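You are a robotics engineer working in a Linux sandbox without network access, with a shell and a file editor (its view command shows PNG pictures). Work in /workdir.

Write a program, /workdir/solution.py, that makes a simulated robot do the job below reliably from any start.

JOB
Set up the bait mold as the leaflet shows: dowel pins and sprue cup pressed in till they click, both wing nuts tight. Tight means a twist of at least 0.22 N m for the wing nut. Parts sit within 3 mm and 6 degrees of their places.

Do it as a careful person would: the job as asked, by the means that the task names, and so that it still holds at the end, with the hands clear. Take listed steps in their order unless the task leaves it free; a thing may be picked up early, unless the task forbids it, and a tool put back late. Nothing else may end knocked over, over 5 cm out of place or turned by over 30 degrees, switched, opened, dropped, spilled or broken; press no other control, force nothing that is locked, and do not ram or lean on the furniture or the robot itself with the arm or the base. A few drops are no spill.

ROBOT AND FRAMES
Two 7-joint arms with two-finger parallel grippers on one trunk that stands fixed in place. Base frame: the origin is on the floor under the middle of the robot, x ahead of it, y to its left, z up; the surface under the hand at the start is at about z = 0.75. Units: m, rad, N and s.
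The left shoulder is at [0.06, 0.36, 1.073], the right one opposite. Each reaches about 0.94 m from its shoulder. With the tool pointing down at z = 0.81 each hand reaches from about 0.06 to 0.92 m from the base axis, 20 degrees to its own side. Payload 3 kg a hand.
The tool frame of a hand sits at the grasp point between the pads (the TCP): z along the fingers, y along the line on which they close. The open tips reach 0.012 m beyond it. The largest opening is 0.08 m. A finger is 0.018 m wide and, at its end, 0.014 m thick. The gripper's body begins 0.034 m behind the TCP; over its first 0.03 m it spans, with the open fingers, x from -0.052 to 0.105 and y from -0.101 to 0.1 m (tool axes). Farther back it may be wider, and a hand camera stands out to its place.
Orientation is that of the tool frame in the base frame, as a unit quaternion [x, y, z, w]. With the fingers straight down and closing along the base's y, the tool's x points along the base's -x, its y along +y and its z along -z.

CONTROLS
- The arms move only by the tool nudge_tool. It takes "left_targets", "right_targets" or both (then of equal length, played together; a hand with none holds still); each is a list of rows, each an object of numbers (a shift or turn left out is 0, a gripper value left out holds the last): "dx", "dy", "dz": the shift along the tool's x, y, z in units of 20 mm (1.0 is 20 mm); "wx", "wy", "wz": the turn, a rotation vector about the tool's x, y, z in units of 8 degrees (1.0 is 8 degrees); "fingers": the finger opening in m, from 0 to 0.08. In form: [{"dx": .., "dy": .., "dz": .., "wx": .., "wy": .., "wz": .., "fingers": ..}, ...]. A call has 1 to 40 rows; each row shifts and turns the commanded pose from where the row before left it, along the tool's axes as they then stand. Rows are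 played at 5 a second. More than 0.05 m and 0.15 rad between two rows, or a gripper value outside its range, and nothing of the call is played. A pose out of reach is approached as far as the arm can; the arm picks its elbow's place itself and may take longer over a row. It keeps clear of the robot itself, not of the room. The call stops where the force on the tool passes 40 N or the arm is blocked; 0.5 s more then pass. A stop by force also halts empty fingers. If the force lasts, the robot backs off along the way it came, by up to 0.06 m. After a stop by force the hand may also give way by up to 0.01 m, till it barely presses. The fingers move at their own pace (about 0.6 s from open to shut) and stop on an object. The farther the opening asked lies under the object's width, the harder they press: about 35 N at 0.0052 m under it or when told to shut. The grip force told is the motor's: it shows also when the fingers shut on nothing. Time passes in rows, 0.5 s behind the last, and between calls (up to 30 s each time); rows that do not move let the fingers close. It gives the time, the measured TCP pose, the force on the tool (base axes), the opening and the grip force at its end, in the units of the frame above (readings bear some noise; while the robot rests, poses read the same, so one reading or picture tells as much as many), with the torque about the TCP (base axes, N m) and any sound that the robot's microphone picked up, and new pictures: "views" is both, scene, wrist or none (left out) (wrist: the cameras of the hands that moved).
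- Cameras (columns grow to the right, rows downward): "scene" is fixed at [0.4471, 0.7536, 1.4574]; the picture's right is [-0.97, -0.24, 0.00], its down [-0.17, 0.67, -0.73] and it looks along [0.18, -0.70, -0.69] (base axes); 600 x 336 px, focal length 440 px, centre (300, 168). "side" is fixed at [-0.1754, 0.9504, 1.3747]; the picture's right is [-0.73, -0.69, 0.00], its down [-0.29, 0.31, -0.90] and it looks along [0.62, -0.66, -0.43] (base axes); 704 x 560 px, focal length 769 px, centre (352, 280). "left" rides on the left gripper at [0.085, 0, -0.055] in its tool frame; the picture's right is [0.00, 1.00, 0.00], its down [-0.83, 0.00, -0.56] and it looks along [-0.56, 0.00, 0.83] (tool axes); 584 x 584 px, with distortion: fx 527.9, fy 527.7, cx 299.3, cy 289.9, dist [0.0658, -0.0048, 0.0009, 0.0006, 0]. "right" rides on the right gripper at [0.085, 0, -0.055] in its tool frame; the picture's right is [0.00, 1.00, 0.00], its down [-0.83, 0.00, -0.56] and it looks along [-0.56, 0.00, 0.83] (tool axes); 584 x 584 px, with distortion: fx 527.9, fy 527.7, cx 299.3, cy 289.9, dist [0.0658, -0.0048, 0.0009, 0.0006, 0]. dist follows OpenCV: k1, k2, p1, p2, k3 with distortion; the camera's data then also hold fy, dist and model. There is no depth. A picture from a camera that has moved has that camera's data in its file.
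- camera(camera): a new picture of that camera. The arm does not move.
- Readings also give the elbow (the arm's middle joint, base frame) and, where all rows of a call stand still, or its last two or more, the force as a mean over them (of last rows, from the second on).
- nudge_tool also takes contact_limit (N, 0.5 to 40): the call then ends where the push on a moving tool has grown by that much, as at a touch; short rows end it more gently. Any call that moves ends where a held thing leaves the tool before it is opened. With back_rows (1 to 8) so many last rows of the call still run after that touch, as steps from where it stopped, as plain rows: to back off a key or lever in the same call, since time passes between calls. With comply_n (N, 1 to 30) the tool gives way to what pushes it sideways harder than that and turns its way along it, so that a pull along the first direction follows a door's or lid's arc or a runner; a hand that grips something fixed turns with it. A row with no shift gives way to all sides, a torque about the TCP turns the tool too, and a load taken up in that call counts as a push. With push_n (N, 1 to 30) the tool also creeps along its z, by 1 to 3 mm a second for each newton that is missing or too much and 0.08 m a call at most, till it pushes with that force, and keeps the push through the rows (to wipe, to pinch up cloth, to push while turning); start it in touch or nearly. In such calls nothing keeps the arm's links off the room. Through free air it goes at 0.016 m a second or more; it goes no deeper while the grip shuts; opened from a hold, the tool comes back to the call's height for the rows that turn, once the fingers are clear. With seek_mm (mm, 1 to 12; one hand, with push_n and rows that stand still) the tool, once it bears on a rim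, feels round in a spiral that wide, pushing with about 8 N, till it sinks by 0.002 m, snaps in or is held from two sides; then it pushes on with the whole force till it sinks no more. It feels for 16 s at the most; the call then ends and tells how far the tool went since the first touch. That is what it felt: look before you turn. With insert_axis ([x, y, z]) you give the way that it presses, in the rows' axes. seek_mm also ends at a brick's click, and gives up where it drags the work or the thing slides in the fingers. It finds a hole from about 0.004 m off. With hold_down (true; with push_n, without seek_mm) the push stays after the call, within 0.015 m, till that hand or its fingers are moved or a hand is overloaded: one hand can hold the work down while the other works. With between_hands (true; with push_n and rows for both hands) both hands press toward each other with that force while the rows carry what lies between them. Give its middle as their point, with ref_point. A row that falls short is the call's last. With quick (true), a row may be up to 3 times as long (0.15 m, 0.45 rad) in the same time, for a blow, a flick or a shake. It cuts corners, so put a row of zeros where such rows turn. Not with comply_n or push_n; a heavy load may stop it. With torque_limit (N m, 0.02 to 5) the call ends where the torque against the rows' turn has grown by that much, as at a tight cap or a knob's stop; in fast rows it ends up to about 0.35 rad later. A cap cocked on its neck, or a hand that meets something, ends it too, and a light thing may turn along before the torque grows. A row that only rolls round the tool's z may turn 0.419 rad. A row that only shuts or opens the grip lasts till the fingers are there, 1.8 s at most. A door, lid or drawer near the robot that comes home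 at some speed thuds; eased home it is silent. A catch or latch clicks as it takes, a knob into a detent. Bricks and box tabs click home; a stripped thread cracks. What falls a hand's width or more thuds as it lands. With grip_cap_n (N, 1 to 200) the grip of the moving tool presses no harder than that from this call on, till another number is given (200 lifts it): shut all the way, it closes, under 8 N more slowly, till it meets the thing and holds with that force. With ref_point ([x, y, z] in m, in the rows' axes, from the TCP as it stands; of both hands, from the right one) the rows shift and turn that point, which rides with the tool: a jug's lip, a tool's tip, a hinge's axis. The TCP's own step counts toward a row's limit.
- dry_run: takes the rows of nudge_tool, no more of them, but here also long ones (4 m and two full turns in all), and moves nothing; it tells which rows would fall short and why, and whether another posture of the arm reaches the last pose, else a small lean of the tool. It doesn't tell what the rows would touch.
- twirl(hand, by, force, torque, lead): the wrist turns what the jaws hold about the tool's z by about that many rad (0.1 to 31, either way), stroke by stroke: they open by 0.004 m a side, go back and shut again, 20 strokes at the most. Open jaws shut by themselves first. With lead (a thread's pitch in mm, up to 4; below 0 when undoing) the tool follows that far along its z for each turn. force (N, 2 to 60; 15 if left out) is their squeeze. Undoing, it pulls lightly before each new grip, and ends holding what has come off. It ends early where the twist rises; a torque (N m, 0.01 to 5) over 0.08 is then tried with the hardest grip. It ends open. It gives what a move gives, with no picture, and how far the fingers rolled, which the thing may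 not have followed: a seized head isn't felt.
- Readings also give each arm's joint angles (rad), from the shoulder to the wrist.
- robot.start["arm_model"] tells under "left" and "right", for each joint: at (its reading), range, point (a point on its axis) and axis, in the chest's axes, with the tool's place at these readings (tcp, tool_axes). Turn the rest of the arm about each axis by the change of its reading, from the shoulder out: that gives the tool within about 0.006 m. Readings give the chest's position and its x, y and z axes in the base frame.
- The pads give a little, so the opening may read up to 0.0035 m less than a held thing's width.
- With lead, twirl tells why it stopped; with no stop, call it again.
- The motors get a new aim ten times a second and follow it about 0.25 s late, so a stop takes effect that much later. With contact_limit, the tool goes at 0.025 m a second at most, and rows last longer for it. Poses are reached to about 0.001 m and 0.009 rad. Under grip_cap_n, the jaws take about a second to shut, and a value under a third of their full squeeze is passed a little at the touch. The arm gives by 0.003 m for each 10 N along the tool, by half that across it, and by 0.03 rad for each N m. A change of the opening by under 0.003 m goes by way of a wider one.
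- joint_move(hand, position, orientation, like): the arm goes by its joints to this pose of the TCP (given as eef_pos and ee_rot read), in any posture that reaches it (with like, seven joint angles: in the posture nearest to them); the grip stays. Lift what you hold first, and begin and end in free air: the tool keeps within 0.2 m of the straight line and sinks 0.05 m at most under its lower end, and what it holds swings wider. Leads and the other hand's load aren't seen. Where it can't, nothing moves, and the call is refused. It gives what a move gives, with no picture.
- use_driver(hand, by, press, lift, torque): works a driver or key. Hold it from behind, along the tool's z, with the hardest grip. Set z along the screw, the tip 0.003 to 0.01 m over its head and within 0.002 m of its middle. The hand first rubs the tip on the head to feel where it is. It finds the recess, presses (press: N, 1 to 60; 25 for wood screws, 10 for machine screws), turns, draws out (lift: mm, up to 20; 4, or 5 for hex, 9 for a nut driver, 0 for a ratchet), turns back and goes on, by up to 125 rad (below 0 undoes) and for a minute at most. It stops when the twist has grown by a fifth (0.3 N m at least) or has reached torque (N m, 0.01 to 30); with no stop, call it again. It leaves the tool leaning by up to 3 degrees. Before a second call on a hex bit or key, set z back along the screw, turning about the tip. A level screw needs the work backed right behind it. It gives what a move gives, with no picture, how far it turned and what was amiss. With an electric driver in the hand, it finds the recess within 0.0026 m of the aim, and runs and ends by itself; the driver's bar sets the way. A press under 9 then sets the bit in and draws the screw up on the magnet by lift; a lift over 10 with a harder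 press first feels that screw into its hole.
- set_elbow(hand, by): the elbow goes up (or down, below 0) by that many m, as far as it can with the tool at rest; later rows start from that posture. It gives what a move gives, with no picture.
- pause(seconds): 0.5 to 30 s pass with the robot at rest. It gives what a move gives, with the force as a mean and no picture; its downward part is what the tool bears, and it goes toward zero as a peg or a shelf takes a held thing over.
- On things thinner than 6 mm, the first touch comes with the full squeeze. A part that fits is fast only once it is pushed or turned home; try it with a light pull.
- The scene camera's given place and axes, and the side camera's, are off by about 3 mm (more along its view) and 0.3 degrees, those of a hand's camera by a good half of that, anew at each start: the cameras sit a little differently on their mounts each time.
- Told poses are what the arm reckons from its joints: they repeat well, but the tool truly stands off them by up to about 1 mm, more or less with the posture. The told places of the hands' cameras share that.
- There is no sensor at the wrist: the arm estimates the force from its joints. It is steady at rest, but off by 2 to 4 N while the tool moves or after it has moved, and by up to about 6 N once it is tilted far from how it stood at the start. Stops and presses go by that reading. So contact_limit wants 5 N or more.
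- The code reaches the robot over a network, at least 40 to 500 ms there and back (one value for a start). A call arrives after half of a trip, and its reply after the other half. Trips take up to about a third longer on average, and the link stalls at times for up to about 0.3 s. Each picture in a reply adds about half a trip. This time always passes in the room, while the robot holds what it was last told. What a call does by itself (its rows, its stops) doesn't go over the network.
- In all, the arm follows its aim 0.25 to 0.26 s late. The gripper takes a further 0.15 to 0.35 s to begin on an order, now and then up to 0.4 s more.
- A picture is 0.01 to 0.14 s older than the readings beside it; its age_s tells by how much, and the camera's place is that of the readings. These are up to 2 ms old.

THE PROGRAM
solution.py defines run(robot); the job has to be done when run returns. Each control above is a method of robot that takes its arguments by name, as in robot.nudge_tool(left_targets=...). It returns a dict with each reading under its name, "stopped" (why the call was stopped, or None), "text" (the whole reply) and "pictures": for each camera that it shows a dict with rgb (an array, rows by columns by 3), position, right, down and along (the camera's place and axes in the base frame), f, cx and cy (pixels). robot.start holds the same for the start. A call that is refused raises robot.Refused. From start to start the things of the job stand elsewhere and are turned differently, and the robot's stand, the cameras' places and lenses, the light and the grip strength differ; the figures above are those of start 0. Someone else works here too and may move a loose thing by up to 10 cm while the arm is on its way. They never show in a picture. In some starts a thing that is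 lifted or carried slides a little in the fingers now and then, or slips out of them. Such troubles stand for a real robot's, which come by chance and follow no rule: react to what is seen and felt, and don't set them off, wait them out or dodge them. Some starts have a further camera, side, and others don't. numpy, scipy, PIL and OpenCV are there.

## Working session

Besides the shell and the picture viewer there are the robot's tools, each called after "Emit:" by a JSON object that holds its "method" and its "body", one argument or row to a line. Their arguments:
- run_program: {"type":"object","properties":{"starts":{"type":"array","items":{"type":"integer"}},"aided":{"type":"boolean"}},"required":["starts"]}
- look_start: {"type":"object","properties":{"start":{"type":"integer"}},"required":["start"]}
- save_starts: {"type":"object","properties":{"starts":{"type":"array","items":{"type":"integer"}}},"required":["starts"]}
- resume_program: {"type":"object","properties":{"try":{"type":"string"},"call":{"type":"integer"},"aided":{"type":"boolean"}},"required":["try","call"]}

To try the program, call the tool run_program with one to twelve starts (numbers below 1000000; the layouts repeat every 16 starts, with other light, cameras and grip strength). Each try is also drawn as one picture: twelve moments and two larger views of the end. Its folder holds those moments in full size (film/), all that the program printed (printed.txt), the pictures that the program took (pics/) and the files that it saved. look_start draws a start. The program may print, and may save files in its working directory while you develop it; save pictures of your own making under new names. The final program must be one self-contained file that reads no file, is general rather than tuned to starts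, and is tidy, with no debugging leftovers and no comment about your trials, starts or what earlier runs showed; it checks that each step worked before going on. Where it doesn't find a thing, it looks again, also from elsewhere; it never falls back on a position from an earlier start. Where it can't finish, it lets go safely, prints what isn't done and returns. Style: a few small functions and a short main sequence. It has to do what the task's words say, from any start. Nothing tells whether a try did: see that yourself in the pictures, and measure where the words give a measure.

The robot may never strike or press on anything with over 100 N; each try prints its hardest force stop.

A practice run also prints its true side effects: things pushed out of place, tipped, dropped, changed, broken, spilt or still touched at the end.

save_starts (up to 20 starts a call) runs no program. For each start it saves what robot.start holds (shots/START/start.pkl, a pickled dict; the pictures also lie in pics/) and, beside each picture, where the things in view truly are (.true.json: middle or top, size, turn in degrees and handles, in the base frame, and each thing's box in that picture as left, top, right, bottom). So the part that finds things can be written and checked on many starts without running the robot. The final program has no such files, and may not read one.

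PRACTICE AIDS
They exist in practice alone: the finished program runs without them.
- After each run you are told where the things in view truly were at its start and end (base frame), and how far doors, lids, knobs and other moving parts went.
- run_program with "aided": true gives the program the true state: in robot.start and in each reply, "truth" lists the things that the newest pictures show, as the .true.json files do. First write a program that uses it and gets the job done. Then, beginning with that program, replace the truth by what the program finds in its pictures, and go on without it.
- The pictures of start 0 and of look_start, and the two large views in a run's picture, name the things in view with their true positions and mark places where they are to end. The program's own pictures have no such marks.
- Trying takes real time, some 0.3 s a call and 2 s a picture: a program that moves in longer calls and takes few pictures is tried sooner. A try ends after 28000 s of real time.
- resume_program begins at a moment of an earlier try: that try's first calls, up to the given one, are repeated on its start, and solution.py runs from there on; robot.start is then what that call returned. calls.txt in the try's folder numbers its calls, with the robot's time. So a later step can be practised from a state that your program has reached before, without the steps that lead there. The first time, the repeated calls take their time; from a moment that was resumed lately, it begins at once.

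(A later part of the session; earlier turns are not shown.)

```bash
cd /workdir; cat dev/p5.py dev/p6.py
```

```text
# ---------------------------------------------------------------- choosing a grip

# goal: the part's pose where it is let go
Plan = collections.namedtuple("Plan", "arm part grip opening goal")


def free_grips(part, ground):
    """The grips that fit among a part's neighbours, as (grip, opening, cost)."""
    reliefs = [(ground.widened(6), 18, 0), (ground.widened(2), 9, 3)]
    for grip in part.kind.holds:
        pose = part.pose @ grip.pose
        if lean_of(pose) < 52 and abs(pose[2, 1]) < 0.45:
            for relief, room, cost in reliefs:
                if depth_in(relief, hand_points(grip.gap, grip.gap + room), pose) < 0:
                    yield grip, grip.gap + room, grip.cost + cost + 20 * abs(pose[2, 1])
                    break


def choose(bench, part, goals, costs=0, most_lean=35, whim=0):
    """The easiest plan to take a part to one of the goals, or None. With whim, less easy ones have a chance."""
    ground = bench.ground(but=part)
    holds = list(free_grips(part, ground))
    if not holds or not len(goals):
        return None
    tools = np.array([grip.pose for grip, _, _ in holds])
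    picks, puts = part.pose @ tools, np.array(goals)[None] @ tools[:, None]
    likes = np.array([cost for _, _, cost in holds]) + whim * np.random.rand(len(holds))
    totals = np.array([(likes + arm.strain(picks) + arm.strain(raised(picks, 60)) + 3 * (arm is not bench.working))[:, None]
                       + arm.strain(puts) + arm.strain(raised(puts, 60)) + costs for arm in bench.arms])
    totals[:, lean_of(puts) > most_lean] = np.inf
    ground, refusals = ground.widened(2), 0
    for index in np.argsort(totals, None)[:min(np.isfinite(totals).sum(), 20000)]:
        side, hold, goal = np.unravel_index(index, totals.shape)
        arm, (grip, opening, _), pick, put = bench.arms[side], holds[hold], picks[hold], puts[hold, goal]
        if np.isfinite(totals[side, hold, goal]) and depth_in(ground, hand_points(grip.gap, grip.gap + 7), put) < 0:
            bench.use(arm)
            if not arm.could_go(raised(pick, 60), pick):
                totals[side, hold] = np.inf
            elif arm.could_go(raised(pick, 60), raised(put, 60), put):
                return Plan(arm, part, grip, opening, goals[goal])
            refusals += 1
            if refusals > 60:
                break
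    return None


def seat_goals(bench, seat):
    return [bench.mold @ raised(shift(*seat.spot), seat.loose) @ spin for spin in seat.kind.spins]


def free_spots(bench, part, count=3):
    """Bare places on the work board, far from other things and near the mold."""
    ground = bench.ground(but=part)
    level = bench.board[2, 3] + BOARD.corners[:, 2].max()
    room = cv2.distanceTransform((abs(ground.heights - level) < 1).astype(np.uint8), cv2.DIST_L2, 5) * ground.CELL
    spots = np.moveaxis(np.indices(ground.CELLS), 0, -1) * ground.CELL + ground.origin
    merit = np.minimum(room, 45) - norm(spots - place(bench.mold)[:2], axis=2) / 15 - 1000 * (room < 22)
    merit[norm(spots - place(part.pose)[:2], axis=2) < 30] -= 20
    for _ in range(count):
        spot = spots[np.unravel_index(merit.argmax(), merit.shape)]
        merit[norm(spots - spot, axis=2) < 70] = -2000
        yield np.r_[spot, level]


def lean_from_seated(kind, pose):
    return min(tilt((pose @ inv(spin))[:3, 2]) for spin in kind.spins[::24])


def plan_to_set_down(bench, part, whim):
    """A plan to put a part on a free spot, as nearly upright as the hand can turn it."""
    now = lean_from_seated(part.kind, part.pose)
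    leans = [(lean_from_seated(part.kind, turned), turned) for turned in (turn(x=x) for x in range(0, 360, 5))]
    goals, costs = [], []
    for spot in free_spots(bench, part):
        for lean, turned in leans:
            if lean <= max(now - 55, 1):
                turned = raised(turned, -moved(turned, part.kind.skin)[:, 2].min())
                goals += [shift(*spot) @ goal for goal in headings(15, 360, turned)]
                costs += [1.5 * lean] * 24
    return choose(bench, part, goals, np.array(costs), 66, whim)


# ---------------------------------------------------------------- finding a part and picking it up

def alike(first, second):
    return norm(place(first) - place(second)) < 5 and abs(first[:3, 2] @ second[:3, 2]) > 0.97


def convincing(match):
    return match.merit > 25 and match.share > 0.3


def inspect(bench, part):
    """Looks closely at a part from one side after another till it is sure; gives it anew, or None."""
    spot, kind, ground = place(part.pose), part.kind, bench.ground(but=part)
    arm, views, pose = bench.nearest_arm(spot), [], part.pose
    for heading in (0, -80, 60, -150):
        new = bench.tour(arm, [arm.viewpoint(spot, 120 + 30 * kind.step, arm.side * heading, -10)])
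        views += [bench.unexplained(view, but=part) for view in new]
        if new:
            match = second_thoughts(kind, examine(kind, spot[:2], views, ground), views, ground)
            agreed, pose = alike(match.pose, pose), match.pose
            if agreed and convincing(match) and (len(views) > 1 or tilt(pose[:3, 2]) < 5):
                break
            if len(views) > 1 and not convincing(match):
                break
    bench.forget(part)
    if views and convincing(match):
        bench.loose.append(Part(kind, pose))
        return bench.loose[-1]
    return None


def searches(bench):
    """Views in which to search for a missing part: round where it was last seen, then all over the table."""
    spot = np.r_[bench.last_seen[:2], bench.board[2, 3] + TABLE_LEVEL]
    arm = bench.nearest_arm(spot)
    views = bench.tour(arm, [arm.viewpoint(spot, 340, arm.side * heading, -15) for heading in (0, -80, 50)])
    yield views, False
    yield views, True
    for sweep in range(3):
        views = [view for arm in sorted(bench.arms, key=lambda arm: arm is not bench.working)
                 for view in bench.survey(arm, sweep)]
        yield views, False
        yield views, True


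def find(bench, kind, near):
    """A loose part of a kind, freshly seen; of several, the nearest to a point."""
    for views, bare_mold in itertools.chain([([], False)], searches(bench)):
        bench.take_stock(views, bare_mold)
        for part in sorted((part for part in bench.loose if part.kind is kind), key=lambda part: norm(place(part.pose) - near)):
            if seen := inspect(bench, part):
                return seen
    bench.decoys = []
    raise Trouble(f"no {kind.name} is to be found")


def pick_up(bench, plan):
    arm, part, grip, opening, _ = plan
    view = bench.look(arm, raised(part.pose @ grip.pose, 45), opening=opening)
    match = refine(part.kind, part.pose, [bench.unexplained(view, but=part)], (2, 2, 0.1, 0.2, 0.2, 3))
    if not (alike(match.pose, part.pose) and match.merit > 10):
        raise Trouble(f"the {part.kind.name} is not where it was")
    target = match.pose @ grip.pose
    arm.settle(raised(target, 30))
    short = arm.sink(target[2, 3], step=3)
    if short > 2.5:
        arm.go(raised(target, 45))
        raise Trouble(f"the fingers met something above the {part.kind.name}")
    if arm.reply["stopped"]:
        arm.go(raised(arm.aim, 0.7))
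    miss = place(inv(arm.pose) @ target) * [1, 0, 1]
    arm.grip(0)
    if abs(arm.gap - grip.gap) > 1.5 + grip.gap / 20:
        if arm.gap < 3:
            bench.forget(part)
            bench.decoys.append(part)
        arm.grip(opening)
        arm.go(raised(target, 45))
        raise Trouble(f"the fingers did not close on the {part.kind.name}")
    bench.forget(part)
    arm.load = Part(part.kind, shift(*miss) @ inv(grip.pose))
    arm.origin = match.pose
    arm.go(raised(target, 30), step=10)


def measure_load(bench, arm, view):
    """Takes from a view how the part sits in the fingers, where it may have slid or turned."""
    kind, held = arm.load
    views = [view.without(sum(view.trace(*thing) for thing in [(MOLD, bench.mold)] + bench.parts()))]
    steady = fit(kind.shape, arm.pose @ held, views, (0.5, 0.2, 0.7, 0.3, 0.7, 1.5), (8, 5, 4, 3, 2.5), arm.pose, 0.02)
    slid = best(fit(kind.shape, arm.pose @ turn(y=angle) @ held, views, (1.5, 0.3, 4, 1, 4, 3), (24, 8, 5, 4, 3, 2.5),
                    arm.pose, 0.02) for angle in (0, -10, 10, -20, 20))
    match = slid if slid.merit > 1.3 * max(steady.merit, 0) + 20 else steady
    if match.merit > 10:
        arm.load = Part(kind, inv(arm.pose) @ match.pose)


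def let_go(arm):
    """Opens the fingers a little and rises; gives the part as it was left."""
    part, arm.load = Part(arm.load.kind, arm.pose @ arm.load.pose), None
    arm.grip(arm.gap + 8)
    arm.go(raised(arm.aim, 45), step=15)
    return part


def set_down(bench, arm, goal):
    measure_load(bench, arm, bench.look(arm, raised(goal @ inv(arm.load.pose), 20)))
    arm.sink((goal @ inv(arm.load.pose))[2, 3] - 1.5, force=5)
    bench.loose.append(let_go(arm))


def fetch(bench, seat, whim):
    """Picks up a part so that it can go into a seat. If need be, it first stands the part up or clears its way."""
    for _ in range(5):
        part = find(bench, seat.kind, moved(bench.mold, seat.spot))
        if plan := choose(bench, part, seat_goals(bench, seat), whim=whim):
            return plan
        neighbours = sorted(bench.loose, key=lambda other: norm(place(other.pose) - place(part.pose)))[:3]
        plan = next(filter(None, (plan_to_set_down(bench, other, whim) for other in neighbours)), None)
        if plan is None:
            break
        pick_up(bench, plan)
        set_down(bench, plan.arm, plan.goal)
    raise Trouble(f"there is no way to take hold of the {seat.kind.name}")


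# ---------------------------------------------------------------- putting a part in

def look_at_mold(bench, arm, tool):
    """A view from a pose given in the mold's frame, with the mold measured afresh unless the held top hides it."""
    for _ in range(2):
        view = bench.look(arm, bench.mold @ tool)
        if (arm.load and arm.load.kind is MOLD_TOP) or bench.measure_mold(arm, view):
            return view
        bench.find_mold(arm)
    raise Trouble("the mold cannot be made out")


def line_up(bench, arm, goal, height):
    """Holds the part at a height over its goal (in the mold's frame); gives the tool's level at that goal."""
    measure_load(bench, arm, look_at_mold(bench, arm, raised(goal @ inv(arm.load.pose), height + 12)))
    target = bench.mold @ goal @ inv(arm.load.pose)
    arm.settle(raised(target, height))
    return target[2, 3]


def put_in(bench, arm, seat, goal):
    for _ in range(3):
        level = line_up(bench, arm, goal, seat.entry + 4)
        allowed = min(seat.entry / 2, 3)
        if arm.sink(level - 1.5, force=7) > allowed + 1.5:
            arm.feel_way_in()
            arm.sink(level - 1.5, force=7)
        if arm.pose[2, 3] < level + allowed:
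            let_go(arm)
            bench.seated[seat] = goal
            return
        arm.go(raised(arm.aim, level + seat.entry + 14 - arm.pose[2, 3]), step=10)
    raise Trouble(f"the {seat.name} does not go in")


def upright_tool(bench, spot, keep=0):
    """The arm and the pose, in the mold's frame, that most easily have the fingers straight down at a spot."""
    tools = shift(*spot) @ np.array(headings(15, 360, FINGERS_DOWN))
    options = [(arm.strain(raised(bench.mold @ tool, 50)) + 3 * (arm is not bench.working)
                + norm(rotation_vector(inv(arm.aim) @ bench.mold @ tool)) / 90, arm, tool)
               for arm in bench.arms for tool in tools]
    return min(options, key=lambda option: option[0])[1:]


def press(bench, seat, clicked):
    """Pushes a part home with the shut fingers."""
    arm, tool = upright_tool(bench, np.add(seat.spot, (0, 0, seat.kind.shape.corners[:, 2].max() + 12)))
    look_at_mold(bench, arm, raised(tool, 30))
    arm.grip(0)
    target, clicks = bench.mold @ tool, arm.clicks
    arm.settle(raised(target, seat.loose + 6))
    for force in (15, 25):
        proud = arm.sink(target[2, 3] - 8, force, step=1) - 8
        clicked = clicked or arm.clicks > clicks
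        if proud < 1.5 and clicked:
            break
    arm.go(raised(target, 30), step=10)
    if abs(proud) > 2:
        del bench.seated[seat]
        raise Trouble(f"the {seat.name} is not home")
    bench.seated[seat] = raised(bench.seated[seat], -seat.loose)


def nut_on_stud(bench, arm, seat, tool):
    """The pose of the nut on a stud, in the mold's frame."""
    view = bench.unexplained(look_at_mold(bench, arm, raised(tool, 55)))
    starts = [bench.mold @ raised(shift(*seat.spot), rise) @ turned for rise in (0, 4, 8) for turned in headings(15, 180)]
    return best(fit(NUT, start, [view], (0.5, 0.5, 2, 0.3, 0.3, 10), (5, 4, 3, 2.5), sway=0.1) for start in starts)


LEAD, TIGHT = 1.25, 0.5  # the studs' thread, in mm a turn; the twist that is aimed at, in N m


def twist(arm, by, free):
    """Turns a gripped nut clockwise by up to an angle; tells whether it is tight."""
    while by > 2:
        before = arm.roll(arm.aim)
        arm.go(arm.aim @ shift(z=LEAD * by / 360) @ turn(z=by), swing=12, torque_limit=0.35)
        by -= before - arm.roll(arm.aim)
        if arm.reading("torque")[2] - free > TIGHT:
            return True
    return False


def tighten(bench, seat):
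    """Runs a nut down its stud in half turns, holding it by the hub, till it is tight."""
    arm, tool = upright_tool(bench, seat.spot)
    del bench.seated[seat]
    match = nut_on_stud(bench, arm, seat, tool)
    if not convincing(match):
        raise Trouble(f"the {seat.name} is not on its stud")
    bench.seated[seat] = inv(bench.mold) @ match.pose
    hub = levelled(match.pose) @ shift(z=15) @ FINGERS_DOWN
    hub = hub @ turn(z=arm.roll(hub) - (arm.roll(hub) + 80) % 180 + 80)
    bench.travel(arm, raised(hub, 25), opening=50)
    arm.settle(raised(hub, 22))
    arm.sink(hub[2, 3], step=3)
    for _ in range(18):
        free = arm.reading("torque")[2]
        arm.grip(0)
        if not 11 < arm.gap < 25:
            break
        tight = twist(arm, arm.roll(arm.aim) + 90, free)
        arm.grip(50)
        if tight:
            break
        arm.go(arm.aim @ turn(z=-180), swing=22)
    arm.grip(50)
    arm.go(raised(arm.aim, 30))
    match = nut_on_stud(bench, arm, seat, inv(bench.mold) @ raised(arm.aim, -45))
    if not tight or abs((inv(bench.mold) @ match.pose)[2, 3] - seat.spot[2]) > 2.5:
        raise Trouble(f"the {seat.name} is not down and tight")


def check_rod(bench, arm, seat):
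    view = look_at_mold(bench, arm, inv(bench.mold) @ raised(arm.aim, 25))
    home = bench.mold @ shift(*seat.spot)
    match = fit(ROD_HANDLE, home, [view], (1, 1, 0.3, 0.1, 0.5, 1), (12, 5, 4, 3, 2.5), sway=0.02)
    if not convincing(match) or norm(place(match.pose) - place(home)) > 1.8:
        del bench.seated[seat]
        bench.loose.append(Part(seat.kind, home))
        raise Trouble(f"the {seat.name} does not lie in its groove")


def install(bench, seat, whim):
    clicks = sum(arm.clicks for arm in bench.arms)
    if seat not in bench.seated:
        plan = fetch(bench, seat, whim)
        goal = inv(bench.mold) @ plan.goal
        if seat.kind is MOLD_TOP:
            look_at_mold(bench, plan.arm, raised(goal @ plan.grip.pose, 70))
        pick_up(bench, plan)
        put_in(bench, plan.arm, seat, goal)
    if seat.kind is WING_NUT:
        tighten(bench, seat)
    elif seat.kind in (DOWEL_PIN, SPRUE_CUP):
        press(bench, seat, sum(arm.clicks for arm in bench.arms) > clicks)
    elif seat.kind is not MOLD_TOP:
        check_rod(bench, bench.working, seat)


def empty_hands(bench):
    for arm in bench.arms:
        if arm.load and arm.gap < 3:
            bench.last_seen, arm.load = place(arm.pose), None
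        elif arm.load:
            set_down(bench, arm, arm.origin)


def persist(bench, seat, tries=6):
    for setbacks in range(tries):
        try:
            empty_hands(bench)
            return install(bench, seat, whim=2 * setbacks)
        except Trouble as trouble:
            print(f"{seat.name}: {trouble}")
    raise Trouble(f"gave up on the {seat.name}")


def run(robot):
    bench, left_to_do = Bench(robot), list(SEATS)
    try:
        bench.explore()
        while left_to_do:
            persist(bench, left_to_do[0])
            del left_to_do[0]
    except (Trouble, robot.Refused) as trouble:
        print(f"Stopped: {trouble}")
    empty_hands(bench)
    bench.use(None)
    print("Not done: " + ", ".join(seat.name for seat in left_to_do) if left_to_do else "The mold is set up.")
```

```bash
cd /workdir; cat dev/dbg.py dev/sub.py dev/ev.py dev/off.py dev/both.sh
```

```text
# ======== dev wrapper
import pickle, time, traceback
np.set_printoptions(suppress=True, linewidth=200, precision=1)
LOG = open('log.txt', 'w'); EV = []; G = dict(pic=0, call=0, truth={}, robot=None)
def say(*a): print('%6.1f c%-4d' % (G.get('clock', 0), G['call']), *a, file=LOG, flush=True)
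def yaw_(p): return np.degrees(np.arctan2(p[1, 0], p[0, 0]))
def P(p): return '%s t%.0f y%.0f' % (place(p), tilt(p[:3, 2]), yaw_(p))
def M(m): return 'm%.0f/%.2f' % (m.merit, m.share)
class Spy:
    def __init__(s, r): s.r = r; s.start = r.start; s.Refused = r.Refused
    def __getattr__(s, n):
        def f(**k):
            r = getattr(s.r, n)(**k); G['call'] += 1; G['clock'] = r.get('clock', G.get('clock', 0))
            if r.get('pictures'): G['pic'] += 1; G['truth'] = r.get('truth', [])
            for p in r.get('pictures', {}).values(): p['n'] = G['pic']
            h = 'left' if 'left_targets' in k else 'right'; o = {a: b for a, b in k.items() if 'targets' not in a and a != 'views'}
            if n == 'dry_run':
                if 'fall short' in r['text']: say('   dry', h, r['text'][:160].replace('\n', ' '))
            elif r.get('stopped') or r.get('heard') or o:
                say('   ', h[0], o, 'z%.1f' % (1000 * r[h + '_eef_pos'][2]), 'F', r[h + '_force'], 'Tz', r[h + '_torque'][2], 'gap', r[h + '_finger_gap'], r.get('heard', ''), str(r.get('stopped') or '')[:70 if o else 200])
            return r
        return f
def wrap(owner, name, show):
    f = owner[name] if isinstance(owner, dict) else getattr(owner, name)
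    def g(*a, **k):
        t = time.process_time(); r = f(*a, **k); s = show(r, *a, **k); t = time.process_time() - t
        if s is not None: say(name, s, '(%.0fs)' % t if t > 3 else '')
        return r
    owner.__setitem__(name, g) if isinstance(owner, dict) else setattr(owner, name, g)
NAMES = {id(globals()[n]): n for n in 'MOLD TOP PIN CUP NUT THICK_ROD THIN_ROD ROD_HANDLE LEAFLET BOARD'.split()}
_vi = View.__init__
def vi(s, picture, arm=None): _vi(s, picture, arm); s.n = picture.get('n', 0)
View.__init__ = vi
def vs_truth(shape, pose):
    c = moved(pose, (shape.corners.min(0) + shape.corners.max(0)) / 2); T = [t for t in G['truth'] if 'centre' in t and 'board' not in t['name']]
    if not T: return ''
    t = min(T, key=lambda t: norm(np.array(t['centre']) * 1000 - c)); return 'vs %s %s t%.0f' % (t['name'][-6:], c - np.array(t['centre']) * 1000, t['tilt'])
_fit = fit
def fit(shape, start, views, *a, **k):
    m = _fit(shape, start, views, *a, **k); G.setdefault('fits', []).append((m, shape, views, start)); G['fits'] = G['fits'][-60:]
    if shape is ROD_HANDLE: say('handle', keep('handle', m))
    return m
def keep(tag, m=None, pose=None):
    for mm, shape, views, start in G['fits'][::-1]:
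        if (m is None and pose is None) or mm is m or (pose is not None and abs(mm.pose - pose).max() < 1e-6):
            EV.append(dict(tag=tag, shape=NAMES[id(shape)], pose=mm.pose, start=start, merit=mm.merit, share=mm.share, views=[(v.n, v.arm.name, v.arm.mount, np.packbits(v.clear), v.arm.sag) for v in views]))
            return 'e%d %s %s d%s %s' % (len(EV) - 1, M(mm), P(mm.pose), step_between(start, mm.pose), vs_truth(shape, mm.pose))
    return 'no fit ' + M(best(f[0] for f in G['fits'][-5:]))
g = globals()
wrap(g, 'search', lambda r, w, v, gr: ''.join('\n        %s %s %s' % (k.name, M(m), P(m.pose)) for k, m in r) if v else None)
wrap(g, 'second_thoughts', lambda r, k, m, v, gr: k.name + ' %dv ' % len(v) + keep('st', r) if G.get('explored') else None)
wrap(g, 'mold_in', lambda r, *a: keep('mold_in', r))
wrap(g, 'nut_on_stud', lambda r, *a: keep('nut', r))
wrap(g, 'measure_load', lambda r, b, arm, v: keep('load', pose=arm.pose @ arm.load.pose) + ' held %s steady %s slid %s' % (place(arm.load.pose), M(G['fits'][-6][0]), M(best(f[0] for f in G['fits'][-5:]))))
wrap(Bench, 'measure_mold', lambda r, *a: keep('mold'))
wrap(Bench, 'calibrate', lambda r, b, arm: arm.name + ' ' + keep('cal') + ' mount %s' % step_between(np.eye(4), arm.mount))
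wrap(Bench, 'explore', lambda r, b: G.update(explored=1) or 'board %s leaflet %s' % (P(b.board), P(b.leaflet[0][1])))
wrap(g, 'choose', lambda r, b, part, goals, *a, **k: '%s -> ' % part.kind.name + ('None' if r is None else '%s gap %.0f open %.0f pick lean %.0f head %.0f; put lean %.0f head %.0f goal %s' % (r.arm.name, r.grip.gap, r.opening, lean_of(part.pose @ r.grip.pose), heading_of(part.pose @ r.grip.pose), lean_of(r.goal @ r.grip.pose), heading_of(r.goal @ r.grip.pose), P(r.goal))))
_refine = refine
def refine(kind, pose, views, slack=None):
    m = _refine(kind, pose, views, slack)
    if slack and slack[0] == 2: say('refine', keep('refine', m))
    return m
wrap(g, 'pick_up', lambda r, b, plan: 'gap %.1f' % plan.arm.gap)
wrap(g, 'line_up', lambda r, b, arm, goal, h: 'level %.1f off %s' % (r - np.mean(arm.biases, 0)[2] - arm.sag, step_between(arm.pose @ arm.load.pose, raised(b.mold @ goal, h))))
_install = install
def install(bench, seat, whim):
    say('=====', seat.name)
    try: _install(bench, seat, whim)
    except Trouble as e: say('TROUBLE', e); raise
_run = run
def run(robot):
    try: _run(Spy(robot))
    except Exception: print(traceback.format_exc()[-1500:])
    print('clock', G.get('clock'), 'calls', G['call'], 'pics', G['pic']); pickle.dump(EV, open('ev.pkl', 'wb'))
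def sub(f,a,b):
    f='/workdir/dev/'+f+'.py'; s=open(f).read(); assert s.count(a)==1,(f,a[:60],s.count(a)); open(f,'w').write(s.replace(a,b))
def redo(f,name,new):
    """replace a top-level or method definition"""
    import re
    f='/workdir/dev/'+f+'.py'; s=open(f).read(); m=re.search(r'^( *)(def|class) %s\b'%name,s,re.M); assert m,(f,name)
    ind=len(m.group(1)); e=re.compile(r'\n\n+ {0,%d}\S'%ind).search(s,m.end())
    end=e.start() if e else len(s.rstrip('\n'))
    new=new.strip('\n')
    open(f,'w').write(s[:m.start()]+new+s[end:] if new else s[:m.start()].rstrip('\n')+s[end:])
import pickle,glob,sys,time,types,json,os
exec(open('/workdir/final.py').read())
np.set_printoptions(suppress=True,linewidth=200,precision=2)
src=open('/workdir/dev/off.py').read(); exec(src[src.index('def crop'):src.index('def ready')])
os.path.exists('/workdir/v/a.png') and os.remove('/workdir/v/a.png')
def rundir(r): return '/workdir/runs/%03d_start%s'%(int(r.split('_')[0]),r.split('_')[1])
def pic(r,n,name):
    f=sorted(x for x in glob.glob(rundir(r)+'/pics/*.png') if not os.path.basename(x).startswith('000'))[n-1]
    p=json.load(open(f[:-4]+'.json')); p['rgb']=cv2.imread(f)[:,:,::-1]; return p
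def event(r,i):
    e=dict(pickle.load(open(rundir(r)+'/ev.pkl','rb'))[i]); V=[]
    for n,name,mount,clear,*sag in e['views']:
        v=View(pic(r,n,name),types.SimpleNamespace(mount=mount,name=name,sag=(sag+[0])[0])); v.clear=np.unpackbits(clear)[:584*584].reshape(584,584); V.append(v)
    e['V']=V; e['S']=globals()[e['shape']]; e['tool']=V[-1].told@inv(LENS); return e
def shown(e,v=None,size=400,pose=None,half=None,g=.6):
    pose=e['pose'] if pose is None else pose; S=e['S']; c=moved(pose,(S.corners.min(0)+S.corners.max(0))/2)
    return crop(v or e['V'][-1],c,half or np.ptp(S.corners,axis=0).max()*.75,size,[(S,pose)],g)
if __name__=='__main__' and len(sys.argv)>2 and sys.argv[0].endswith('ev.py'):
    ims=[]
    for a in sys.argv[1:]:
        if '_' in a: r=a; continue
        e=event(r,int(a.rstrip('aw')))
        for v in (e['V'] if 'a' in a else e['V'][-1:]):
            if 'w' in a:
                im=(255*(v.rgb/255)**.6*(.5+.5*v.clear[...,None])).astype(np.uint8)
                for u in v.outline(e['S'],e['pose'],2000)[1]: cv2.circle(im,tuple(np.clip(np.round(u),-9,999).astype(int)),1,(255,0,255),-1)
                im=cv2.resize(im,(400,400),interpolation=cv2.INTER_AREA)
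            else: im=shown(e,v)
            cv2.putText(im,r+' e'+a,(3,14),0,.5,(255,255,0)); ims.append(im)
    sheet(ims,min(4,len(ims)))
import pickle,glob,sys,time,types
for p in ('p1','p1b','p2','p2b','p3'): exec(open(f'/workdir/dev/{p}.py').read())
np.set_printoptions(suppress=True,linewidth=200,precision=2)
def data(s):
    f=sorted(glob.glob(f'/workdir/runs/01[123]_start{s}/data.pkl'))[-1]; d=pickle.load(open(f,'rb'))
    d['arms']={n:types.SimpleNamespace(mount=np.eye(4),name=n,sag=0) for n in('left','right')}
    T={}
    for e in d['log']:
        v=e['view']=View(e['picture'],d['arms'][e['arm']]); v.clear&=1-v.cover(fingers(e['gap'],e['gap']),e['pose'],6)
        for t in e['truth']: T[(t['name'],tuple(t.get('centre',())))]=t
    d['truth']=list(T.values())
    d['mold']=shift(*(np.array([t for t in T.values() if t['name']=='bait mold'][0]['centre'])*1000-[3.5,0,0]))
    return d
def views(d,tag=None,arm=None): return [e['view'] for e in d['log'] if (tag is None or e['tag'] in tag) and arm in(None,e['arm'])]
def calib(d,verbose=False,tags=('find','cal')):
    out={}
    for n,a in d['arms'].items():
        a.mount=np.eye(4)
        m=fit(MOLD,d['mold'],views(d,'find',n),[10,10,5,1,1,3],(16,6,4)).pose
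        r=fit(MOLD,m,views(d,tags,n),[10,10,5,.3,.3,3],(24,12,6,4,2.5,2,2),sway=.25,calibrate=a); m=out[n]=r.pose
        if verbose: print(n,'mold',step_between(d['mold'],m),'mount',step_between(np.eye(4),a.mount),r.share)
    d['fit']=out; return out
def crop(v,centre,half,size=300,things=(),g=.6,field=False):
    c=v.project(np.array(centre,float)); r=half*v.focal[0]/((np.array(centre)-place(v.pose))@v.pose[:3,2]); k=size/2/r
    M=np.array([[k,0,size/2-k*c[0]],[0,k,size/2-k*c[1]]])
    src=255*(v.rgb/255)**g if not field else np.dstack([255*norm(v.edges,axis=2)]*3)
    im=cv2.warpAffine((src*(.5+.5*v.clear[...,None])).astype(np.float32),M,(size,size),flags=cv2.INTER_CUBIC).clip(0,255).astype(np.uint8)
    for sh,pose in things:
        for u in v.outline(sh,pose,2000)[1]@M[:,:2].T+M[:,2]: cv2.circle(im,tuple(np.round(u*8).astype(int)),6,(255,0,255),-1,shift=3)
    return im
def sheet(ims,cols,name='v/a.png'):
    ims=list(ims); ims+=[ims[0]*0]*(-len(ims)%cols)
    cv2.imwrite('/workdir/'+name,np.vstack([np.hstack(ims[i:i+cols]) for i in range(0,len(ims),cols)])[:,:,::-1])
def ready(s):
    d=data(s); calib(d,tags=('find','cal','survey')); return d
def ortho(d,z,xs,ys,res,V=None):
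    m=d['fit']['right']; Y,X=np.meshgrid(np.arange(*ys,res),np.arange(*xs,res)); P=moved(m,np.dstack([X,Y,0*X+z]))
    V=V or views(d,('find','survey')); best=np.full(X.shape,1e9); im=np.zeros(X.shape+(3,),np.uint8)
    for v in V:
        dist=norm(P-place(v.pose),axis=2)+1e9*~v.shows(P); k=dist<best; best[k]=dist[k]; im[k]=v.sample(v.rgb,v.project(P))[k]
    return im
import os; os.path.exists('/workdir/v/a.png') and os.remove('/workdir/v/a.png')
export OMP_NUM_THREADS=1 OPENBLAS_NUM_THREADS=1; python3 $1 0 1 2 3 4 5 6 7 > /tmp/a 2>&1 & python3 $1 8 9 10 11 12 13 14 15 > /tmp/b 2>&1; wait; cat /tmp/a /tmp/b
```

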